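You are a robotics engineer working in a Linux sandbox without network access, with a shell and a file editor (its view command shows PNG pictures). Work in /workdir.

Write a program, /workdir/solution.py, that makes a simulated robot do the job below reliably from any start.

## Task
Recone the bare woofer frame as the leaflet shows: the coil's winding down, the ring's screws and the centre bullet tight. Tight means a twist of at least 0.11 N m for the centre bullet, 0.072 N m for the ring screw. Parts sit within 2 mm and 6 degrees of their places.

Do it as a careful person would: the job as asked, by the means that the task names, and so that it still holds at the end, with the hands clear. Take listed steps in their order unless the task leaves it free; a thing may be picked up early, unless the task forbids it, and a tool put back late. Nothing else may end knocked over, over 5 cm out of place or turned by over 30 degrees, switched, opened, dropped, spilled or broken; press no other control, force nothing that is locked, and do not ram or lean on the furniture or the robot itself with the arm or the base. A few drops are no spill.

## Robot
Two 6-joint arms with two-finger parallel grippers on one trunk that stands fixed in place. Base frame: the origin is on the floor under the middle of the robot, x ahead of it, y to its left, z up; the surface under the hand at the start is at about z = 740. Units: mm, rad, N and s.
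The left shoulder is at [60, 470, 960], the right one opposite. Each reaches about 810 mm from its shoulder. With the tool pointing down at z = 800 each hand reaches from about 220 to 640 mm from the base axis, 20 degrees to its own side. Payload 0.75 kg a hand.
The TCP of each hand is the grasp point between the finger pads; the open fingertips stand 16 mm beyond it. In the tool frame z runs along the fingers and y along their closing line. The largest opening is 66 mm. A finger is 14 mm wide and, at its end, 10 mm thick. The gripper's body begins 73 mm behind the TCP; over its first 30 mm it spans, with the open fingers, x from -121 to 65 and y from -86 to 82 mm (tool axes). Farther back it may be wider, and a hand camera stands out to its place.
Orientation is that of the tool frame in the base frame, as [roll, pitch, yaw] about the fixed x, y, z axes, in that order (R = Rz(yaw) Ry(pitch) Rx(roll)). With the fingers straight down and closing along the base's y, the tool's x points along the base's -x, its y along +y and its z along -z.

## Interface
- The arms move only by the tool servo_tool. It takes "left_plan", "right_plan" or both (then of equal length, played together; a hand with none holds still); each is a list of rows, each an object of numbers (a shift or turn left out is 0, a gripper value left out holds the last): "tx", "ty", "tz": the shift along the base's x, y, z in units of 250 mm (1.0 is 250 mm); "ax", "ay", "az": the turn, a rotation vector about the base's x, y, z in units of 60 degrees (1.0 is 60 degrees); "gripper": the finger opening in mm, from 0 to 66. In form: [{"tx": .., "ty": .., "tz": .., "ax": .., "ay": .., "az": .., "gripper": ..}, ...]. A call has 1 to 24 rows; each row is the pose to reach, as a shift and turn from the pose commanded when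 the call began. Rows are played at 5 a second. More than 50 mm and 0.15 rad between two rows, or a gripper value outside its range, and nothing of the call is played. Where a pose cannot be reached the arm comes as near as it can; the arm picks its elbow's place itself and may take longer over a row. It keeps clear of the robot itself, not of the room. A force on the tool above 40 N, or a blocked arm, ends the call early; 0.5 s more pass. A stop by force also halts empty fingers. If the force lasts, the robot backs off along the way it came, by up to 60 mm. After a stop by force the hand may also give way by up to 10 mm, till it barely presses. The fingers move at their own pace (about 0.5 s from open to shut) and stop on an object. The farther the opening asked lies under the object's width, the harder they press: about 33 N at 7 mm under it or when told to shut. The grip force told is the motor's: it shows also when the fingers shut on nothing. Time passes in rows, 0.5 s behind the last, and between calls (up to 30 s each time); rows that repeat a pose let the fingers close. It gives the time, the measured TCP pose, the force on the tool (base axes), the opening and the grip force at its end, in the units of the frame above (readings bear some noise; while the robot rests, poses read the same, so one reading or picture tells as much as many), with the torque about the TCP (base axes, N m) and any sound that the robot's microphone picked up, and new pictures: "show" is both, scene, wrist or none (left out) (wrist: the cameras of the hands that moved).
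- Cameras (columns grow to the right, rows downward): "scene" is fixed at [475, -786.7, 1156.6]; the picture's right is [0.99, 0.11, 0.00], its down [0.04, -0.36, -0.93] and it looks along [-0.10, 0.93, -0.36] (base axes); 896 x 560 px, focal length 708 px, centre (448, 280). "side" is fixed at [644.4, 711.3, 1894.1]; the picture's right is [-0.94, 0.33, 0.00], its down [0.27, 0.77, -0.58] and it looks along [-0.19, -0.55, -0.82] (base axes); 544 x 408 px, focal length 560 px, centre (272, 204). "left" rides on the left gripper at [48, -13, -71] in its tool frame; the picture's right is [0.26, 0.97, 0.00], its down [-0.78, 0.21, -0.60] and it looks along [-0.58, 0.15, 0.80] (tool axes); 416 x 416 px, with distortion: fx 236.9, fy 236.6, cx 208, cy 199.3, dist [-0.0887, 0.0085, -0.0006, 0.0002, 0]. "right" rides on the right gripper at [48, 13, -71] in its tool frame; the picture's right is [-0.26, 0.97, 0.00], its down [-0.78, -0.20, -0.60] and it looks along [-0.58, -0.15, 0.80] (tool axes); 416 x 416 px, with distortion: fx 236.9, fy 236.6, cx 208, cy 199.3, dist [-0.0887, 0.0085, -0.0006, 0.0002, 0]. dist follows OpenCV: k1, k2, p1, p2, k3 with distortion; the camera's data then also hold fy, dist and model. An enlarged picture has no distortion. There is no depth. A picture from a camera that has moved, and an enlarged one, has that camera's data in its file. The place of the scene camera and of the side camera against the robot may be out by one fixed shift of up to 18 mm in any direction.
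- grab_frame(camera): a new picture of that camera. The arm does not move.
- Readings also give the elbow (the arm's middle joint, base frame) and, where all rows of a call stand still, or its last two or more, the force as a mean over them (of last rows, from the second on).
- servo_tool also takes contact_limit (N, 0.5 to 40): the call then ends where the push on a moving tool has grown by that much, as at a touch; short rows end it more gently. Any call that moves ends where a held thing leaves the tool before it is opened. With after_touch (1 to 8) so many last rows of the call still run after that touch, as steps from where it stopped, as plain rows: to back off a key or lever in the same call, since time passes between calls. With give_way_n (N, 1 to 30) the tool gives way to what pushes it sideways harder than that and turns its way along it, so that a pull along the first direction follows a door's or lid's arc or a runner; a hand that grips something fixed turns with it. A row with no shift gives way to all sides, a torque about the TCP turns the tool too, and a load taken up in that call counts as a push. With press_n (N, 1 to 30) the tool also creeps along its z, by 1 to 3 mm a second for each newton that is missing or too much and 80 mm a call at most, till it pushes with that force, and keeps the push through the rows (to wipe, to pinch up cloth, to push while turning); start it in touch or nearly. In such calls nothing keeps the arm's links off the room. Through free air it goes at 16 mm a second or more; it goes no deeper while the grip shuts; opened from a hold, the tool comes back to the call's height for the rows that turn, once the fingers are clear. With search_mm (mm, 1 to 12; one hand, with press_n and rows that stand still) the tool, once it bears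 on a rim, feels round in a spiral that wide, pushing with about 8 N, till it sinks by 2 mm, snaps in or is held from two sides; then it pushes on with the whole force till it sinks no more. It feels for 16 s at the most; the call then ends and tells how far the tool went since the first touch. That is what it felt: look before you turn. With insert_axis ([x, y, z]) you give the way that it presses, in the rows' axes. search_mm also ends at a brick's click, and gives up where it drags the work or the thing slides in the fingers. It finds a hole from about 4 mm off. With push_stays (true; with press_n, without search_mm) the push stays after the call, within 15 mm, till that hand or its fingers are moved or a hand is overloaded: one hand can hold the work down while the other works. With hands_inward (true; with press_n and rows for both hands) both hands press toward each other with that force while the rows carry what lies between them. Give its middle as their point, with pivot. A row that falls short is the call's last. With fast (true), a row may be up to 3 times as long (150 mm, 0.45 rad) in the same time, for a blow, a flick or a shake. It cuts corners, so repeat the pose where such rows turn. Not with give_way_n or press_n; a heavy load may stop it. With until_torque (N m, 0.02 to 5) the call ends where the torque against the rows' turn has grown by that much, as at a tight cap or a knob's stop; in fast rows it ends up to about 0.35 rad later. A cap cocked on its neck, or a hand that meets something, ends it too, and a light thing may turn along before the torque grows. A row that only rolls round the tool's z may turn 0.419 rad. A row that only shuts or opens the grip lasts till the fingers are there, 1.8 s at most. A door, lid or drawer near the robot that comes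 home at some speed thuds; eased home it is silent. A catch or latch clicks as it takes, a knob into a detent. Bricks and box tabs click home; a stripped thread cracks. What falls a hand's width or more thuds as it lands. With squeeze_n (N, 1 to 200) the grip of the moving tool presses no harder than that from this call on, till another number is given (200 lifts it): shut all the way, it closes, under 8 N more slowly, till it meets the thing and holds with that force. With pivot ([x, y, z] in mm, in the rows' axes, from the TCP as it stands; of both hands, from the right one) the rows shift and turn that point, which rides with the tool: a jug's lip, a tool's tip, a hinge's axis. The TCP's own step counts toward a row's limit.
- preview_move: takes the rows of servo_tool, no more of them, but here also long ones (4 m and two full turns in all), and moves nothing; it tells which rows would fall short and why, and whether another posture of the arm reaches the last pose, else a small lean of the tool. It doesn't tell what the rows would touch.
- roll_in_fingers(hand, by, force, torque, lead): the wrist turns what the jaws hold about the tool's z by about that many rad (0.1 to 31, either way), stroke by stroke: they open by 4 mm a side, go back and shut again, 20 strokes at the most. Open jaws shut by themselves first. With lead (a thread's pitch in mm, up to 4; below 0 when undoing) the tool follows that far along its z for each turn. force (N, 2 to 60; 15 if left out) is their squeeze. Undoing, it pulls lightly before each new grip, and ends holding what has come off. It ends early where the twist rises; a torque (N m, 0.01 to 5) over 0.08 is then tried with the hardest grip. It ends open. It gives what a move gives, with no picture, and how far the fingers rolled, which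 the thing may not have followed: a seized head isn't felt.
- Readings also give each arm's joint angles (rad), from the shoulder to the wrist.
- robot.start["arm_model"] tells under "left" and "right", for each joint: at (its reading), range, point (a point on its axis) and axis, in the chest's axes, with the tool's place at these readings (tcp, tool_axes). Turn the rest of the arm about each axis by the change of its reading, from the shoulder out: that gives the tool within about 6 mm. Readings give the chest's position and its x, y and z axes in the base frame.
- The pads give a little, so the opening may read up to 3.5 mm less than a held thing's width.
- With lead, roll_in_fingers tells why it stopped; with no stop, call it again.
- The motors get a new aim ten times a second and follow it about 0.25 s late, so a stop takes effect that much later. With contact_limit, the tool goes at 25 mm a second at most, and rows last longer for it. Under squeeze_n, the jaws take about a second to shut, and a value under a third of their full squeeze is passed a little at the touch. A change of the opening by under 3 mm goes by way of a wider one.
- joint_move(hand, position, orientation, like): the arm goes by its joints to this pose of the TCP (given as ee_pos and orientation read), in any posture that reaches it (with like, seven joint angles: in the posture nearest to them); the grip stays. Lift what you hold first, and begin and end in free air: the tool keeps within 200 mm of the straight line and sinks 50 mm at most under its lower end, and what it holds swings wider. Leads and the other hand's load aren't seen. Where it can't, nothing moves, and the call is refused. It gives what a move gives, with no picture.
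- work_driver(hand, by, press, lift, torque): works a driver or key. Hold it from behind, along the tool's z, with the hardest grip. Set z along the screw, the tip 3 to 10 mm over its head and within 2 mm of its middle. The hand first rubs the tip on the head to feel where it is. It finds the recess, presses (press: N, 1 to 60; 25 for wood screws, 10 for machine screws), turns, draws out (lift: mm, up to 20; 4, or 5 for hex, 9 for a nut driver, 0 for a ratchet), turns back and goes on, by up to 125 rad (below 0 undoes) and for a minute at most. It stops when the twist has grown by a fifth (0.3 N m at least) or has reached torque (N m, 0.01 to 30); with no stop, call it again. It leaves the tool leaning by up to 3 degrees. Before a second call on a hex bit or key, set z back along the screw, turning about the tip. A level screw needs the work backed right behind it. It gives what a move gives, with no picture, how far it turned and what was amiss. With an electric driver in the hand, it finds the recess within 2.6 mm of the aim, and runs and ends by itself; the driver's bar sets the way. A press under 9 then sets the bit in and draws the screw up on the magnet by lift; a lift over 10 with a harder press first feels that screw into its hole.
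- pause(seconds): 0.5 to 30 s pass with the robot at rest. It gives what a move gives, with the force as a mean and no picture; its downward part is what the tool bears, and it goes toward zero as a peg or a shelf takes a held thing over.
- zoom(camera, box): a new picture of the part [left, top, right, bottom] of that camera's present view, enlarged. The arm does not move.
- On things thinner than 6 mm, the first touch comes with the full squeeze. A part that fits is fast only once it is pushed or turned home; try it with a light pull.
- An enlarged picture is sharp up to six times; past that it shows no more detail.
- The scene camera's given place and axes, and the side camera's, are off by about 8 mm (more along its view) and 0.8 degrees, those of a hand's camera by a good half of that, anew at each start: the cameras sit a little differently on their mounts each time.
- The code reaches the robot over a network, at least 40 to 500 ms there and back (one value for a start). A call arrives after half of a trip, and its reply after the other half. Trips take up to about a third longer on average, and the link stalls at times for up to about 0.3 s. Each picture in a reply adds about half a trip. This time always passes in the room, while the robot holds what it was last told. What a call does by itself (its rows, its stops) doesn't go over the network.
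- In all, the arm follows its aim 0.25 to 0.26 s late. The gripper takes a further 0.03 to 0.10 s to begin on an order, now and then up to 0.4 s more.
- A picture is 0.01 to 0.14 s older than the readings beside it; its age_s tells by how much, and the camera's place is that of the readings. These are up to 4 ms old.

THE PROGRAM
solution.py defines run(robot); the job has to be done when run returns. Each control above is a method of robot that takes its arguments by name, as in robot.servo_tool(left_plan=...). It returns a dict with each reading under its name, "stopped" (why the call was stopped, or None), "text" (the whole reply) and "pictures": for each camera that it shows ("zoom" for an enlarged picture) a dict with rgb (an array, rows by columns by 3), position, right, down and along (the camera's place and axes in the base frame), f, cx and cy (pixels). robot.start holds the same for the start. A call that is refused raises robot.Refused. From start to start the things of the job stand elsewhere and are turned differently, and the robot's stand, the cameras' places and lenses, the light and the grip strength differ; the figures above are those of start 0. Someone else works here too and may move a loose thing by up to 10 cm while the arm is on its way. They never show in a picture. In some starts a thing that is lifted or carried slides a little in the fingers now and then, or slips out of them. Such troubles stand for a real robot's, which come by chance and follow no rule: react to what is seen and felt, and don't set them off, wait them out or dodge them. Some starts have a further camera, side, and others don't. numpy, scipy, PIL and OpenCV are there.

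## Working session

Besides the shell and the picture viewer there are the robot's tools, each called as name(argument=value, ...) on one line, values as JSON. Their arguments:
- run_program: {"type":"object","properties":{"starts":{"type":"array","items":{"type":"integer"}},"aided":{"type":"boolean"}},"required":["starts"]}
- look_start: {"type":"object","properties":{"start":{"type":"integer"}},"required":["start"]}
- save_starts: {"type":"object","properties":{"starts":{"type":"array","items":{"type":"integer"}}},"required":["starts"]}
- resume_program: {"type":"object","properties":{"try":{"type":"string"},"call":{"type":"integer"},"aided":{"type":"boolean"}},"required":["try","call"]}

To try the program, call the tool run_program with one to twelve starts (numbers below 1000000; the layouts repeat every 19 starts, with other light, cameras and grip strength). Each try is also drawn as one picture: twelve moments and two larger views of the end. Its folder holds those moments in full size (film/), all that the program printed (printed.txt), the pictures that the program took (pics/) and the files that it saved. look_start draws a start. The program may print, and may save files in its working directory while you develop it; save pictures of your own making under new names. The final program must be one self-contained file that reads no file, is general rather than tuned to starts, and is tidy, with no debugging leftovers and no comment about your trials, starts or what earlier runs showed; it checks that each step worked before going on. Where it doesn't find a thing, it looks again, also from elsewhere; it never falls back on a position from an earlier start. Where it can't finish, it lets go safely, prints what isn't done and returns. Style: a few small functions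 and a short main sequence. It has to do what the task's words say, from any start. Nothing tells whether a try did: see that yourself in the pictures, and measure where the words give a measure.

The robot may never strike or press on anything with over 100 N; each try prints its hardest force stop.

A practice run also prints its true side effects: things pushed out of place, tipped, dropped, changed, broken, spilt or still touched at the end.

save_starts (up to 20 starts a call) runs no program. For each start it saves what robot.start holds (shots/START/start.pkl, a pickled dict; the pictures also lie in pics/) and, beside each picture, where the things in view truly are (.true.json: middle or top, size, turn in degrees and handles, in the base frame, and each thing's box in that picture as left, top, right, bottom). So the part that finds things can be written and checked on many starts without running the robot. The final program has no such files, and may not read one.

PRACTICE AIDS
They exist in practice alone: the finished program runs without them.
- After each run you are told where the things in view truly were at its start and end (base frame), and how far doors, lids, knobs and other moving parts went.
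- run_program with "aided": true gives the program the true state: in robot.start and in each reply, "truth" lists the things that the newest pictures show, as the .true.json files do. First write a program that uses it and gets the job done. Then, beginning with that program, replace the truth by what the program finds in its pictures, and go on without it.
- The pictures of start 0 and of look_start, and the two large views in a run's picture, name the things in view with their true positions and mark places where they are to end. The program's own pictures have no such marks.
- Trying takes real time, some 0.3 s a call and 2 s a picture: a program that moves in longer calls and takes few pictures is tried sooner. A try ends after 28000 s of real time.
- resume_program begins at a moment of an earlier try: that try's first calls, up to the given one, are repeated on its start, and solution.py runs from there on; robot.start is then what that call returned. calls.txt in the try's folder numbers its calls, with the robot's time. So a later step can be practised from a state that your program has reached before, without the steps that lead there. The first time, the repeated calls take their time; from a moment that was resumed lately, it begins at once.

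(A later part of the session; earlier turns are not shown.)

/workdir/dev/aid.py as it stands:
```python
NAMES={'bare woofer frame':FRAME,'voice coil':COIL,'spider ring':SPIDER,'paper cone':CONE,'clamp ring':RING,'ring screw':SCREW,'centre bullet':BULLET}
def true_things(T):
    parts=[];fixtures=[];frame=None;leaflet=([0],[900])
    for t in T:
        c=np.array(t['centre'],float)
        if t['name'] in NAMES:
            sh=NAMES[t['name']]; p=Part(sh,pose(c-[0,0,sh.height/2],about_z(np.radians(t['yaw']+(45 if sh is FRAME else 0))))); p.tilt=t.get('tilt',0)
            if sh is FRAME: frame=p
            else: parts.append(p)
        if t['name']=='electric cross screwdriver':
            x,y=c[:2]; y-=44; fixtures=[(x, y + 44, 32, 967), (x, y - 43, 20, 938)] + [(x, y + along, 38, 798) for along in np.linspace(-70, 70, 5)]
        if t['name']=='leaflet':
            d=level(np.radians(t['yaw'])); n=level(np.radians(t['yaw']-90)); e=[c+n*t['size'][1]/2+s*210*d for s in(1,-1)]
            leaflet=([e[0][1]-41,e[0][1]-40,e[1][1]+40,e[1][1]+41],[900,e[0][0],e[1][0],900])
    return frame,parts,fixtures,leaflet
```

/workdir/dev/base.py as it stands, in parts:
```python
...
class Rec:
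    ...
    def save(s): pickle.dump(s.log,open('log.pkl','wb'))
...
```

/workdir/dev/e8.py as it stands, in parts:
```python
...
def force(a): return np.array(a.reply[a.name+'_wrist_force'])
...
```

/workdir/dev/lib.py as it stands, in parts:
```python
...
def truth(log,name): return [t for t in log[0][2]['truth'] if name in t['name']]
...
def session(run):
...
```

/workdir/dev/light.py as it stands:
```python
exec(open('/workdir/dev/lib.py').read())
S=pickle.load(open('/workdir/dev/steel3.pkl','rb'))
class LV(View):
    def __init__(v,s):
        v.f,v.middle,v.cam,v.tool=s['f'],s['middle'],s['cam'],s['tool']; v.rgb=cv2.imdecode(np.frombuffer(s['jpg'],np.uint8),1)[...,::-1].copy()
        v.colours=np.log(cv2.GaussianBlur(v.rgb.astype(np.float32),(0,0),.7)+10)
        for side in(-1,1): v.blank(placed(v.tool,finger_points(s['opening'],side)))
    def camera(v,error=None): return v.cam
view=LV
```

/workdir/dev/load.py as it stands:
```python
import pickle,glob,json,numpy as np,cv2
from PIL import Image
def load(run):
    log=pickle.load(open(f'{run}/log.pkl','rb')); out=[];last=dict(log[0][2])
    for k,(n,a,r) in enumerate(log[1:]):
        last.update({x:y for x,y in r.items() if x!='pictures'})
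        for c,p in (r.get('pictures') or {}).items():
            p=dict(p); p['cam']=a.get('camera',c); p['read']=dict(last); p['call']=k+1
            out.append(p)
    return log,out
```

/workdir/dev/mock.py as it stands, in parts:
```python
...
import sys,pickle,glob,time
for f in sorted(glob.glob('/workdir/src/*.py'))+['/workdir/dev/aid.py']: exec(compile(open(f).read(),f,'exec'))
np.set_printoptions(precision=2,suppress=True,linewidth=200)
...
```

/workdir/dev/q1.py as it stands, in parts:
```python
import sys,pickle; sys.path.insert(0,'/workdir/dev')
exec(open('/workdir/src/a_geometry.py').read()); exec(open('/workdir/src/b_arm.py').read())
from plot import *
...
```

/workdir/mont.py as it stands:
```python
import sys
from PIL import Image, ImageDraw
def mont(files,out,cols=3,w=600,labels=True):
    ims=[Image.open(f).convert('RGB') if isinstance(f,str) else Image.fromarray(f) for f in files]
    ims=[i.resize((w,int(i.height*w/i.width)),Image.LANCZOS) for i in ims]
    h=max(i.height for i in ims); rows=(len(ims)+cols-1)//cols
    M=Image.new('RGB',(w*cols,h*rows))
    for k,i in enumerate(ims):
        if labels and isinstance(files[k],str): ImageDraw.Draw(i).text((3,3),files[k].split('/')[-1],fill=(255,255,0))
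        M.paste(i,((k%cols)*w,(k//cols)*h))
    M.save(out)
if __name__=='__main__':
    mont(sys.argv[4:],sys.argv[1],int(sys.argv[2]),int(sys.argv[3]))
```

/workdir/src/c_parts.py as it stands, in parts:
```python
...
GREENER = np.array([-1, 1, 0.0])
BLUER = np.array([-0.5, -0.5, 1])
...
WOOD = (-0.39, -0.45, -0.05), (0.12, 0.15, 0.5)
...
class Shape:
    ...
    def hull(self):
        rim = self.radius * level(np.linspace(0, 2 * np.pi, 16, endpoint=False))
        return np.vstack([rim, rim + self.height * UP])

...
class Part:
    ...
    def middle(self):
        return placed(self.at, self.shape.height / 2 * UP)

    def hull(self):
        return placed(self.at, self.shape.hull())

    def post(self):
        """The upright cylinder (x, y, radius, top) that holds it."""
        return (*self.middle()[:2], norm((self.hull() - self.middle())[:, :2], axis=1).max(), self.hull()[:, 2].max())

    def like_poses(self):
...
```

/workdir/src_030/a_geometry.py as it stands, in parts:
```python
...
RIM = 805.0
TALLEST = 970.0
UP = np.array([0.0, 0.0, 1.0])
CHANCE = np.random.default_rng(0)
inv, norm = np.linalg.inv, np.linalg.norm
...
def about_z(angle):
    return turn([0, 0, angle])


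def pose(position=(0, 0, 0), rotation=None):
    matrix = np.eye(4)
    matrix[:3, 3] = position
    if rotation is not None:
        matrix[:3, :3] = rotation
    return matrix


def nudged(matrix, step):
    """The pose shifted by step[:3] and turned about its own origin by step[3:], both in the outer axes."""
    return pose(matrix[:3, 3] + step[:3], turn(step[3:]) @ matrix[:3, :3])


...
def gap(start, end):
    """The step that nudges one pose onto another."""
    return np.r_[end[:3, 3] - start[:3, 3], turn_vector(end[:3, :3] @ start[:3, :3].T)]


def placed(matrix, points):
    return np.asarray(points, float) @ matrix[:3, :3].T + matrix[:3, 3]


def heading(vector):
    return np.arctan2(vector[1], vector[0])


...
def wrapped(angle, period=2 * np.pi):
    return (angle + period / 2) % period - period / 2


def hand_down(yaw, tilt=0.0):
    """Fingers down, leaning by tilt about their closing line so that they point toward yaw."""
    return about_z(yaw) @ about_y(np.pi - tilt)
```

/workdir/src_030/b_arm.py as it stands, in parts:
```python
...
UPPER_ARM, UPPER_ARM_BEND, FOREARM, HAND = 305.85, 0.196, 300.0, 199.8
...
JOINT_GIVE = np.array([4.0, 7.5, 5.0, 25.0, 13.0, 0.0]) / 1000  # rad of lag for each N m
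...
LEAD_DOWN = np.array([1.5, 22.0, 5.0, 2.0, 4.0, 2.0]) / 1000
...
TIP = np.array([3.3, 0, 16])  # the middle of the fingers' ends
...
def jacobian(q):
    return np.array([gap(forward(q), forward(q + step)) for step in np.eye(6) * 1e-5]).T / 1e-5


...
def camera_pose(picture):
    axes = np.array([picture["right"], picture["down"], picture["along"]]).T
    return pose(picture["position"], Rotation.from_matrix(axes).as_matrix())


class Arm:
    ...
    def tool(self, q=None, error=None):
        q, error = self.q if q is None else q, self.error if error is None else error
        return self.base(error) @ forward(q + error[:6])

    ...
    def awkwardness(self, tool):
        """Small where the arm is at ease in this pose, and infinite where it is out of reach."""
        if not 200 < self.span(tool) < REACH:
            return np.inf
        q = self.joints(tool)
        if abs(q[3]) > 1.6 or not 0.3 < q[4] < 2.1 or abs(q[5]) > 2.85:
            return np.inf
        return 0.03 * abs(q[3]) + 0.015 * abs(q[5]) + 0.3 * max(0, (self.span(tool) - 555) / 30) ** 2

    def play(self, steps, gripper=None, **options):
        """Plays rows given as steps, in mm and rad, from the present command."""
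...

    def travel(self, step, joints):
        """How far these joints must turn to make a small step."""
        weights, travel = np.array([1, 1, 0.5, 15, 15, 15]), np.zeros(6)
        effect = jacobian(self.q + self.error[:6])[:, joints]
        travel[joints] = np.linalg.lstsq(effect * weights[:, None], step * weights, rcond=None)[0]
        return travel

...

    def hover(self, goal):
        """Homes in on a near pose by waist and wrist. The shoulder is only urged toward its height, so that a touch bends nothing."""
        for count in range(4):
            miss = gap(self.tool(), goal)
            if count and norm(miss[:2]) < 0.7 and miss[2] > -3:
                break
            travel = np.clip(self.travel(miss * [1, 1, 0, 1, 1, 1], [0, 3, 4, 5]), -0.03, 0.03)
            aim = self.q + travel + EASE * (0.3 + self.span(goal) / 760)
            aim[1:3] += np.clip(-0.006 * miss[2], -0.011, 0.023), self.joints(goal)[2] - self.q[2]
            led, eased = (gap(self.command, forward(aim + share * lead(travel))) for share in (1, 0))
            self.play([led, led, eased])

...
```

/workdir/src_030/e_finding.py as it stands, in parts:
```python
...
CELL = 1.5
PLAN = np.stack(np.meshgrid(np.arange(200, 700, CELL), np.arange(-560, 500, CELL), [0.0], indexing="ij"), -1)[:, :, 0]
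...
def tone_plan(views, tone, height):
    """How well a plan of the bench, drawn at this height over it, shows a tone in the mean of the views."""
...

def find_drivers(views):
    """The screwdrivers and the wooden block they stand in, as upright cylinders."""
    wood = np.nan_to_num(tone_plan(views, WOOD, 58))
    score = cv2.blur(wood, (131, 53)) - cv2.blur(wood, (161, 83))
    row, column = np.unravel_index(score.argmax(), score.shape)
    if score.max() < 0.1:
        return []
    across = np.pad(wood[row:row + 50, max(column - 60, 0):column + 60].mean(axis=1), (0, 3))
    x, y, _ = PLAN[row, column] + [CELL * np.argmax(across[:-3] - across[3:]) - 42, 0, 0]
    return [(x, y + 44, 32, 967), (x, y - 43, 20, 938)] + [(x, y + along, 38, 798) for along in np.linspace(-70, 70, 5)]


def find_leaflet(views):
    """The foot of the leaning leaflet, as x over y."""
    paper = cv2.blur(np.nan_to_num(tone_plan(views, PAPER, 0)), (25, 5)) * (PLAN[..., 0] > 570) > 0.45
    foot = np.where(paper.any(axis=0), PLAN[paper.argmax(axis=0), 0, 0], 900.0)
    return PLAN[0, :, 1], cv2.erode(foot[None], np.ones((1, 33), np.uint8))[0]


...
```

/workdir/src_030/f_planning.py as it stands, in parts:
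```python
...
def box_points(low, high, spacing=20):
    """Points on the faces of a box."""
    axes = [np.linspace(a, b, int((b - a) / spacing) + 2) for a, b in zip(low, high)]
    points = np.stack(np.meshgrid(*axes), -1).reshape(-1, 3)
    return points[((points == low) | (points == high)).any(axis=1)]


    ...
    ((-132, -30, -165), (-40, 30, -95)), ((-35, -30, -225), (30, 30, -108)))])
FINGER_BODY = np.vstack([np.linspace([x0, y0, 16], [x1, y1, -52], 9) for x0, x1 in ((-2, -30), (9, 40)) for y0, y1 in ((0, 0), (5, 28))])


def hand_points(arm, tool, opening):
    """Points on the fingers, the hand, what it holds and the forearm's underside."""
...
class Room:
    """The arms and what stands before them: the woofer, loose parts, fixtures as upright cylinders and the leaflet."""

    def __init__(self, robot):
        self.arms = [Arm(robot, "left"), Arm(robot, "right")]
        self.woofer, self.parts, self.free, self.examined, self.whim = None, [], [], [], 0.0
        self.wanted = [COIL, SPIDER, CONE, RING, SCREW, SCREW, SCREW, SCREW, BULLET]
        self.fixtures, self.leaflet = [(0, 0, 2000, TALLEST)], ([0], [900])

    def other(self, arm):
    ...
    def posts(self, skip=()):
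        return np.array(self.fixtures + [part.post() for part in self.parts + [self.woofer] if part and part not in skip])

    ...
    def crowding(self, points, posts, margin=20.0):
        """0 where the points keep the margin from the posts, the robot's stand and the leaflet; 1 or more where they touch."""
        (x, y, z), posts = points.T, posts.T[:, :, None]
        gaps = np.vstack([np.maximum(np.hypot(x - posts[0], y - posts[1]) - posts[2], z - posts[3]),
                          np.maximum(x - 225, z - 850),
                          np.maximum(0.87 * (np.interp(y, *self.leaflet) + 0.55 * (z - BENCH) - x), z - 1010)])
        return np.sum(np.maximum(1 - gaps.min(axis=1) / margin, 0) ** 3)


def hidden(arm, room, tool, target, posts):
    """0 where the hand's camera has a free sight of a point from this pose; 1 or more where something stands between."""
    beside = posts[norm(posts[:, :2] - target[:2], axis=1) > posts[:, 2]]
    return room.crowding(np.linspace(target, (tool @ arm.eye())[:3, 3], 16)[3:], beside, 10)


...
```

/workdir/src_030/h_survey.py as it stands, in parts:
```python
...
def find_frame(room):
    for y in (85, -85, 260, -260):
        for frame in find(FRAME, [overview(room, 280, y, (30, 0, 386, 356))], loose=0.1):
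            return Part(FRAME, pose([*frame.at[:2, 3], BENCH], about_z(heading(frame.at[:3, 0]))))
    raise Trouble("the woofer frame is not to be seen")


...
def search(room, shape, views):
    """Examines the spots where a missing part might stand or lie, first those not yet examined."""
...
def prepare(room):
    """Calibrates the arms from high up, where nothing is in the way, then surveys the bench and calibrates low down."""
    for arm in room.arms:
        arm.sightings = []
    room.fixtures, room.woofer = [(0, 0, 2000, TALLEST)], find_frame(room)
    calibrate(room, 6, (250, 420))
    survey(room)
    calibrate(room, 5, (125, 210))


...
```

View /workdir/v/a.png

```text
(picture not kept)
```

```bash
cd /workdir
python3 - <<'E'
import pickle,numpy as np
L=pickle.load(open('dev/layouts.pkl','rb'))
print(sorted({t['name'] for t in L[0]}))
for k in range(19):
    d={t['name']:t for t in L[k]}; e=d['electric cross screwdriver']; o=[t for n,t in d.items() if 'driver' in n and t is not e][0]
    near=sorted((round(float(np.hypot(max(abs(t['centre'][0]-e['centre'][0])-35,0),max(abs(t['centre'][1]-e['centre'][1]+43.5)-96.5,0)))),t['name']) for t in L[k] if 'driver' not in t['name'] and 'leaf' not in t['name'])[:2]
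    print(k,e['centre'],e['yaw'],e['size'],o['centre'],near)
E
python3 -c "
from PIL import Image
a=Image.open('start0/pics/000_scene.png');b=Image.open('start0/pics/000_side.png').resize((896,672));c=Image.new('RGB',(1792,672));c.paste(a,(0,0));c.paste(b,(896,0));c.save('v/a.png')"
```

```text
['bare woofer frame', 'centre bullet', 'clamp ring', 'cross screwdriver', 'electric cross screwdriver', 'electric cross screwdriver shaft', 'paper cone', 'ring screw', 'spider ring', 'voice coil', 'way bar (green end pushed in: it drives in; red: o']
0 [549.0, -247.0, 899.0] -90.0 [42.0, 42.0, 134.0] [550.0, -334.0, 841.0] [(0, 'way bar (green end pushed in: it drives in; red: o'), (23, 'centre bullet')]
1 [549.0, -148.0, 899.0] -90.0 [42.0, 42.0, 134.0] [550.0, -234.0, 841.0] [(0, 'way bar (green end pushed in: it drives in; red: o'), (11, 'centre bullet')]
2 [549.0, -147.0, 899.0] -90.0 [42.0, 42.0, 134.0] [550.0, -234.0, 841.0] [(0, 'way bar (green end pushed in: it drives in; red: o'), (42, 'ring screw')]
3 [549.0, -248.0, 899.0] -90.0 [42.0, 42.0, 134.0] [550.0, -334.0, 841.0] [(0, 'way bar (green end pushed in: it drives in; red: o'), (80, 'ring screw')]
4 [599.0, -198.0, 899.0] -90.0 [42.0, 42.0, 134.0] [600.0, -198.0, 795.0] [(0, 'way bar (green end pushed in: it drives in; red: o'), (110, 'ring screw')]
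5 [549.0, -198.0, 899.0] -90.0 [42.0, 42.0, 134.0] [550.0, -284.0, 841.0] [(0, 'way bar (green end pushed in: it drives in; red: o'), (107, 'ring screw')]
6 [549.0, -348.0, 899.0] -90.0 [42.0, 42.0, 134.0] [550.0, -434.0, 841.0] [(0, 'way bar (green end pushed in: it drives in; red: o'), (143, 'clamp ring')]
7 [549.0, -248.0, 899.0] -90.0 [42.0, 42.0, 134.0] [550.0, -248.0, 795.0] [(0, 'way bar (green end pushed in: it drives in; red: o'), (107, 'centre bullet')]
8 [549.0, -347.0, 899.0] -90.0 [42.0, 42.0, 134.0] [550.0, -434.0, 841.0] [(0, 'way bar (green end pushed in: it drives in; red: o'), (44, 'ring screw')]
9 [549.0, -248.0, 899.0] -90.0 [42.0, 42.0, 134.0] [550.0, -334.0, 841.0] [(0, 'way bar (green end pushed in: it drives in; red: o'), (120, 'clamp ring')]
10 [549.0, -198.0, 899.0] -90.0 [42.0, 42.0, 134.0] [550.0, -284.0, 841.0] [(0, 'way bar (green end pushed in: it drives in; red: o'), (46, 'ring screw')]
11 [499.0, -198.0, 899.0] -90.0 [42.0, 42.0, 134.0] [500.0, -284.0, 841.0] [(0, 'way bar (green end pushed in: it drives in; red: o'), (140, 'ring screw')]
12 [499.0, -298.0, 899.0] -90.0 [42.0, 42.0, 134.0] [500.0, -384.0, 841.0] [(0, 'way bar (green end pushed in: it drives in; red: o'), (32, 'ring screw')]
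13 [549.0, -248.0, 899.0] -90.0 [42.0, 42.0, 134.0] [550.0, -334.0, 841.0] [(0, 'way bar (green end pushed in: it drives in; red: o'), (31, 'ring screw')]
14 [549.0, -248.0, 899.0] -90.0 [42.0, 42.0, 134.0] [550.0, -248.0, 795.0] [(0, 'way bar (green end pushed in: it drives in; red: o'), (127, 'clamp ring')]
15 [549.0, -148.0, 899.0] -90.0 [42.0, 42.0, 134.0] [550.0, -234.0, 841.0] [(0, 'way bar (green end pushed in: it drives in; red: o'), (30, 'ring screw')]
16 [549.0, -198.0, 899.0] -90.0 [42.0, 42.0, 134.0] [550.0, -284.0, 841.0] [(0, 'way bar (green end pushed in: it drives in; red: o'), (46, 'ring screw')]
17 [549.0, -298.0, 899.0] -90.0 [42.0, 42.0, 134.0] [550.0, -384.0, 841.0] [(0, 'way bar (green end pushed in: it drives in; red: o'), (60, 'centre bullet')]
18 [549.0, -198.0, 899.0] -90.0 [42.0, 42.0, 134.0] [550.0, -284.0, 841.0] [(0, 'way bar (green end pushed in: it drives in; red: o'), (113, 'clamp ring')]
```

View /workdir/v/a.png

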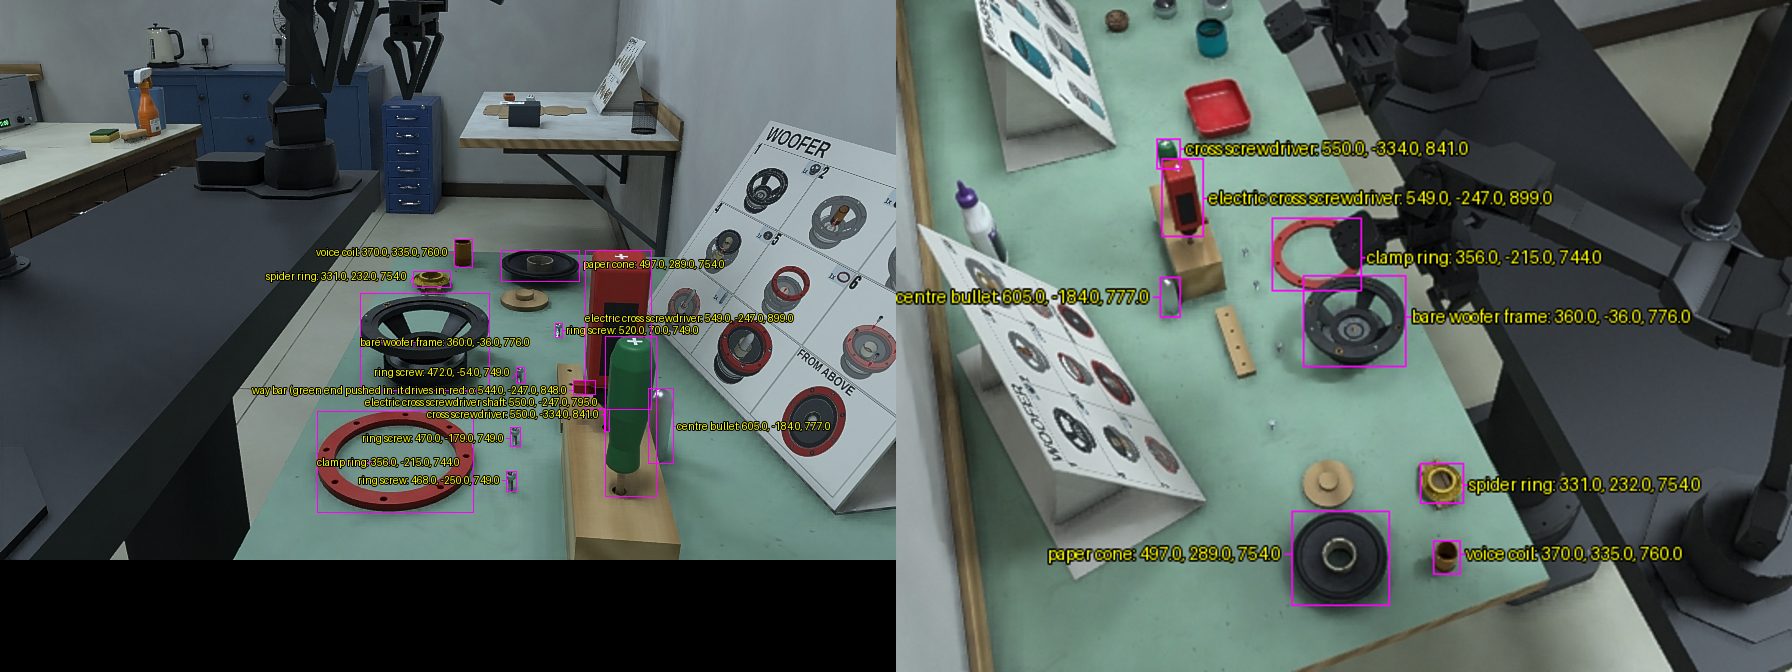

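```bash
cd /workdir && cat > dev/q57.py <<'E'
exec(open('/workdir/dev/lib.py').read())
ims=[]
for k in(0,5):
    S=pickle.load(open(f'shots/{k}/start.pkl','rb')); p=S['pictures']['scene']; C=camera_pose(p); im=p['rgb'].copy()
    def px(P): s=placed(inv(C),P); return s[...,:2]/s[...,2:]*p['f']+[p['cx'],p['cy']]
    def ray(u,z): d=C[:3,:3]@np.r_[(np.array(u)-[p['cx'],p['cy']])/p['f'],1]; return C[:3,3]+d*(z-C[2,3])/d[2]
    if k==0:
        for z in(820,833,845): print(z,ray((378,173),z),ray((0,535),z),ray((200,345),z))
    e=[t for t in pickle.load(open('dev/layouts.pkl','rb'))[k] if t['name']=='electric cross screwdriver'][0]['centre']
    for P in(np.linspace([200,-400,833],[200,600,833],40),np.linspace([225,-400,850],[225,600,850],40)):
        for u in px(P): cv2.circle(im,tuple(u.round().astype(int).tolist()),1,(0,255,255),-1)
    for u in px(box_points((e[0]-35,e[1]-140,740),(e[0]+35,e[1]+53,810),200)): cv2.circle(im,tuple(u.round().astype(int).tolist()),2,(255,0,255),-1)
    ims.append(im)
Image.fromarray(np.hstack(ims)).save('v/a.png')
E
python3 dev/q57.py; cat dev/sv.py | head -40
```

```text
820 [155.5  695.02 820.  ] [ 127.87 -436.06  820.  ] [ 136.72 -143.21  820.  ]
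833 [167.84 637.79 833.  ] [ 141.28 -449.61  833.  ] [ 149.78 -168.06  833.  ]
845 [179.23 584.97 845.  ] [ 153.66 -462.11  845.  ] [ 161.84 -191.01  845.  ]
exec(open('/workdir/dev/lib.py').read())
import os,time
def dataset(s,run='024'):
    f=f'/tmp/sv_{run}_{s}.pkl'
    log,arms,F,V,tags=session(f'/workdir/runs/{run}_start{s}'); T=truth(log,'woofer')[0]
    W=F@inv(pose(T['centre'][:2]+[740],about_z(heading(F[:3,0])+wrapped(np.radians(T['yaw']+45)-heading(F[:3,0]),np.pi/2))))
    TT=[dict(t,c=placed(W,t['centre'])) for t in log[0][2]['truth']]
    return arms,F,[V[c] for t,c,at in tags if t=='station'],TT
```

View /workdir/v/a.png

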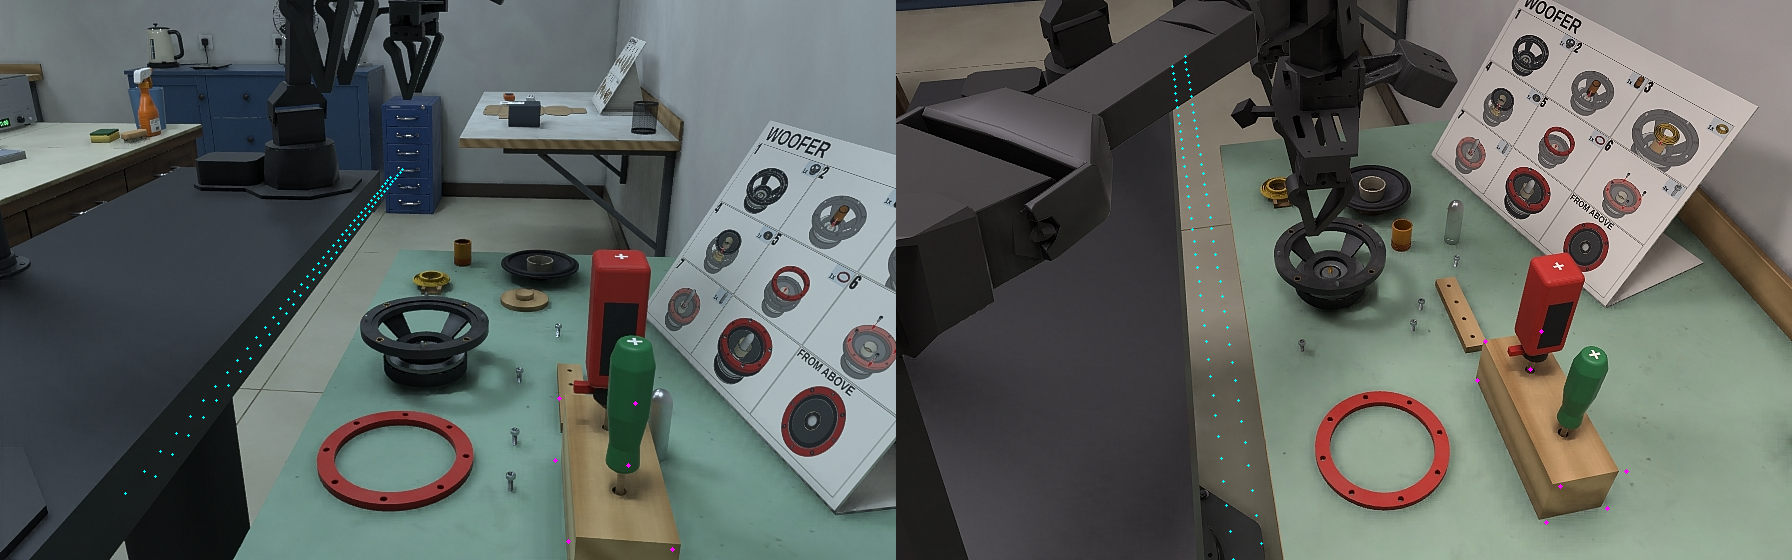

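```bash
cd /workdir && python3 - <<'E'
import re
def sub(f,a,b,n=1):
    s=open(f).read(); assert s.count(a)>=1,(f,a); assert n==0 or s.count(a)==n,(f,a,s.count(a)); open(f,'w').write(s.replace(a,b))
f='src/b_arm.py'; s=open(f).read()
a=s.index('    def travel(self, step, joints):'); b=s.index('    def hover(self, goal):')
s=s[:a]+'''    def stride(self, goal, sink):
        """One short step down, which also takes off half of what the fingers' ends or the held part are off a pose."""
        front = self.load.at if self.load else pose(TIP)
        step = gap(self.tool() @ front, goal @ front) * [0.55, 0.55, 0, 0.3, 0.3, 0.3] - np.r_[sink * UP, 0, 0, 0]
        step = gap(self.tool(), nudged(self.tool() @ front, step) @ inv(front))
        self.play([step / 2, step])

    def descend(self, goal, till=0.0, push=3.0, pace=5.0):
        """Strides down till the hand is only so high over a pose, or something bears it with this push; returns how high it is."""
        heights = [gap(goal, self.tool())[2]]
        friction = LEAD_DOWN[1] / JOINT_GIVE[1] * 1000 / norm(placed(goal, [0, 0, -HAND])[:2] - self.shoulder[:2])
        while heights[-1] > till + 0.7 and len(heights) < 30:
            self.stride(goal, (heights[-1] - till) / np.ceil((heights[-1] - till) / pace))
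            heights.append(gap(goal, self.tool())[2])
            stuck = len(heights) > 2 and heights[-3] - heights[-1] < 1.5 and self.force[2] > friction + push
            if stuck or self.reply["stopped"]:
                break
        return heights[-1]

'''+s[b:]
s=s.replace('''            travel = np.clip(self.travel(miss * [1, 1, 0, 1, 1, 1], [0, 3, 4, 5]), -0.03, 0.03)
''','''            effect = jacobian(self.q + self.error[:6]) * [1, 0, 0, 1, 1, 1] * weights[:, None]
            travel = np.clip(np.linalg.lstsq(effect, miss * [1, 1, 0, 1, 1, 1] * weights, rcond=None)[0], -0.03, 0.03)
''').replace('''        for count in range(4):
            miss = gap(self.tool(), goal)
            if count and''','''        weights = np.array([1, 1, 0.5, 15, 15, 15])
        for count in range(4):
            miss = gap(self.tool(), goal)
            if count and''')
s=s.replace("if abs(q[3]) > 1.6 or","if q[1] > 1.2 or abs(q[3]) > 1.6 or")
open(f,'w').write(s)

sub('src/c_parts.py','''        """The upright cylinder (x, y, radius, top) that holds it."""
        return (*self.middle()[:2], norm((self.hull() - self.middle())[:, :2], axis=1).max(), self.hull()[:, 2].max())
''','''        return post(*self.middle()[:2], self.hull()[:, 2].max(), norm((self.hull() - self.middle())[:, :2], axis=1).max())
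''')
sub('src/a_geometry.py','''def hand_down(yaw''','''def post(x, y, top, radius=0.0, depth=0.0, width=0.0):
    """An upright obstacle: all that lies within the radius of a rectangle."""
    return x, y, top, radius, depth / 2, width / 2


def hand_down(yaw''')
f='src/f_planning.py'
sub(f,'''        (x, y, z), posts = points.T, posts.T[:, :, None]
        gaps = np.vstack([np.maximum(np.hypot(x - posts[0], y - posts[1]) - posts[2], z - posts[3]),
                          np.maximum(x - 225, z - 850),
''','''        (x, y, z), (middle_x, middle_y, top, radius, half_x, half_y) = points.T, np.vstack([posts, STAND]).T[:, :, None]
        aside = np.hypot(np.maximum(abs(x - middle_x) - half_x, 0), np.maximum(abs(y - middle_y) - half_y, 0))
        gaps = np.vstack([np.maximum(aside - radius, z - top),
''')
sub(f,'''for y0, y1 in ((0, 0), (5, 28))])
''','''for y0, y1 in ((0, 0), (5, 28))])
STAND = post(0, 0, 835, depth=340, width=1400)
UNSEEN = [post(0, 0, 970, 2000)]
''')
sub(f,"fixtures as upright cylinders and the leaflet","fixtures and the leaflet")
sub(f,"self.fixtures, self.leaflet = [(0, 0, 2000, TALLEST)], ([0], [900])","self.fixtures, self.leaflet = UNSEEN, ([0], [900])")
sub(f,"target[:2], axis=1) > posts[:, 2]]","target[:2], axis=1) > posts[:, 3]]")
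sub('src/h_survey.py',"room.fixtures, room.woofer = [(0, 0, 2000, TALLEST)], find_frame(room)","room.fixtures = UNSEEN\n    room.woofer = find_frame(room)")
sub('src/a_geometry.py',"TALLEST = 970.0\n","")
sub('dev/aid.py',"x,y=c[:2]; y-=44; fixtures=[(x, y + 44, 32, 967), (x, y - 43, 20, 938)] + [(x, y + along, 38, 798) for along in np.linspace(-70, 70, 5)]","fixtures=drivers(c[0]+1,c[1]-43.5)")
E
grep -n "TALLEST" src/*.py; grep -n "fit find\|> survey\|< survey" runs/030_start38/out.txt | cut -c1-220 | head -20
```

```text
2:  fit find/s frame [6] [ 0.14 -0.1  -0.14] [-0.1 -0.2 -0.1] 0.89 at [366.7 -56.8 774.6]
4:  fit find/s frame [10] [-0.4   0.61 -0.21] [0.7 0.5 0.6] 0.94 at [354.2 -49.  765. ]
5:  fit find/s frame [13] [-0.31 -0.69 -0.12] [-0.8  0.4 -0.5] 0.99 at [360.2 -23.6 771.4]
6:  fit find/s frame [30] [0.08 0.03 0.04] [ 0.  -0.  -0.2] 0.92 at [360.2 -27.3 780.1]
7:  fit find/s frame [33] [-0.04 -0.21  0.12] [-0.2  0.  -0.4] 0.91 at [360.1 -41.4 773.8]
9:> survey 48 t 107.2 w 145 cpu 20
10:  fit find/s cone [58, 60, 62] [ 0.01 -0.   -0.01] [-0. -0.  0.] 1.0 at [495.9 288.6 753. ]
11:  fit find/s spider [58, 60, 62] [-0.01  0.01  0.  ] [0. 0. 0.] 0.92 at [329.2 232.  754. ]
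12:  fit find/s coil [58, 60, 62] [ 0.   -0.02  0.  ] [0. 0. 0.] 0.99 at [368.1 334.3 760. ]
13:  fit find/s ring [58, 60, 62] [-0. -0.  0.] [ 0.   0.  -0.4] 0.95 at [ 355.9 -215.5  744. ]
14:< survey [('cone', [496.0, 289.0, 753.0]), ('spider', [329.0, 232.0, 754.0]), ('coil', [368.0, 334.0, 760.0]), ('ring', [356.0, -215.0, 744.0]), ('bullet', [606.0, -184.0, 777.0]), ('screw', [472.0, -54.0, 749.0]), ('
```

```bash
cd /workdir && python3 - <<'E'
s=open('src/e_finding.py').read()
a=s.index('def find_drivers'); b=s.index('def find_leaflet')
s=s[:a]+'''def drivers(x, y):
    """The wooden block with its middle at this spot, and the two screwdrivers that stand in it."""
    return [post(x, y, 811, 0, 74, 196), post(x, y + 44, 967, 8, 32, 32), post(x, y - 43, 938, 20)]


def find_drivers(views):
    wood = np.nan_to_num(tone_plan(views, WOOD, 70))
    score = cv2.blur(wood, (131, 53)) - cv2.blur(wood, (161, 83))
    row, column = np.unravel_index(score.argmax(), score.shape)
    if score.max() < 0.1:
        return []
    across = np.pad(wood[row:row + 50, max(column - 60, 0):column + 60].mean(axis=1), (0, 3))
    return drivers(*PLAN[row, column, :2] + [CELL * np.argmax(across[:-3] - across[3:]) - 33, 0])


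'''+s[b:]
open('src/e_finding.py','w').write(s)
E
cat > dev/mkset4.py <<'E'
exec(open('/workdir/dev/lib.py').read())
import os,re
K=[]
for run in sorted(os.listdir('runs')):
    if not run.startswith(tuple(sys.argv[1:])) or not os.path.exists(f'runs/{run}/log.pkl'): continue
    m=re.search(r'> survey (\d+)',open(f'runs/{run}/out.txt').read())
    if not m: continue
    log,arms,F,V,tags=session(run); C=[c for c in sorted(V.P) if c>=int(m[1])][:6]
    if 'jpg' not in V.P[C[0]]: continue
    W=[t for t in tags if t[0].startswith('watch_woofer')]
    if not W or 'truth' not in log[0][2]: continue
    W=W[0][2]; T=truth(log,'woofer')[0]; X=W@inv(pose(T['centre'][:2]+[740],about_z(heading(W[:3,0])+wrapped(np.radians(T['yaw']+45)-heading(W[:3,0]),np.pi/2)))); X=pose(np.r_[(W[:3,3]-T['centre'])[:2],0])
    L=pickle.load(open('dev/layouts.pkl','rb'))[int(run[9:])%19]
    K.append(dict(run=run,W=W,truth=[dict(t,c=placed(X,t['centre'])) for t in L],views=[dict(f=V[c].f,middle=V[c].middle,cam=V[c].camera(),tool=V[c].arm.tool(V[c].q),jpg=V.P[c]['jpg'],opening=V[c].opening) for c in C]))
pickle.dump(K,open('dev/surveys.pkl','wb')); print(len(K))
E
export OMP_NUM_THREADS=1 OPENBLAS_NUM_THREADS=1; python3 dev/mkset4.py 028 029 030
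cat >> dev/light.py <<'E'
def fullview(s):
    v=LV(s); g=v.colours[(abs(v.colours@GREENER-.2)<.14)&(v.colours@BLUER>-.2)]; v.bench=np.median(g,axis=0); return v
E
cat > dev/q58.py <<'E'
exec(open('/workdir/dev/light.py').read())
K=pickle.load(open('dev/surveys.pkl','rb')); ims=[];E=[]
for k in K:
    V=[fullview(s) for s in k['views']]; e=[t for t in k['truth'] if t['name']=='electric cross screwdriver'][0]['c']; d=find_drivers(V); E.append(np.r_[d[0][:2]]-e[:2]-[1,-43.5])
    print(k['run'],E[-1].round(1),end=' | ')
    w=np.nan_to_num(tone_plan(V,WOOD,70)); r,c=int((e[0]-200)/CELL),int((e[1]-43.5+560)/CELL); im=cv2.cvtColor((np.pad(w,100)[r+100-60:r+100+60,c+100-90:c+100+90]*255).astype(np.uint8),cv2.COLOR_GRAY2RGB); im=cv2.resize(im,None,fx=2,fy=2)
    cv2.rectangle(im,(180-129,120-47),(180+129,120+47),(255,0,0)); ims.append(im)
print(np.mean(E,0),np.std(E,0)); mont(ims[-20:],'v/a.png',5,360)
E
python3 dev/q58.py
```

```text
21
029_start1 [-2.   2.6] | 029_start10 [-4.5  0.9] | 029_start12 [1.7 5.8] | 029_start2 [4.7 5.7] | 029_start4 [-4.9  1.1] | 029_start5 [0.7 0.6] | 029_start6 [-3.5  2.2] | 029_start7 [-5.2  2.2] | 029_start8 [-4.7  4.1] | 030_start38 [-0.7  4.8] | 030_start39 [-1.8  2.7] | 030_start41 [-5.2  1.5] | 030_start42 [-2.6  1.8] | 030_start43 [-1.6  2.4] | 030_start44 [-0.9  1.7] | 030_start48 [-2.2 -0.6] | 030_start49 [-1.   0.5] | 030_start51 [-3.6  3.2] | 030_start52 [-4.4  4.8] | 030_start54 [-1.3  1.3] | 030_start55 [-3.6  5.4] | [-2.22  2.6 ] [2.44 1.8 ]
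```

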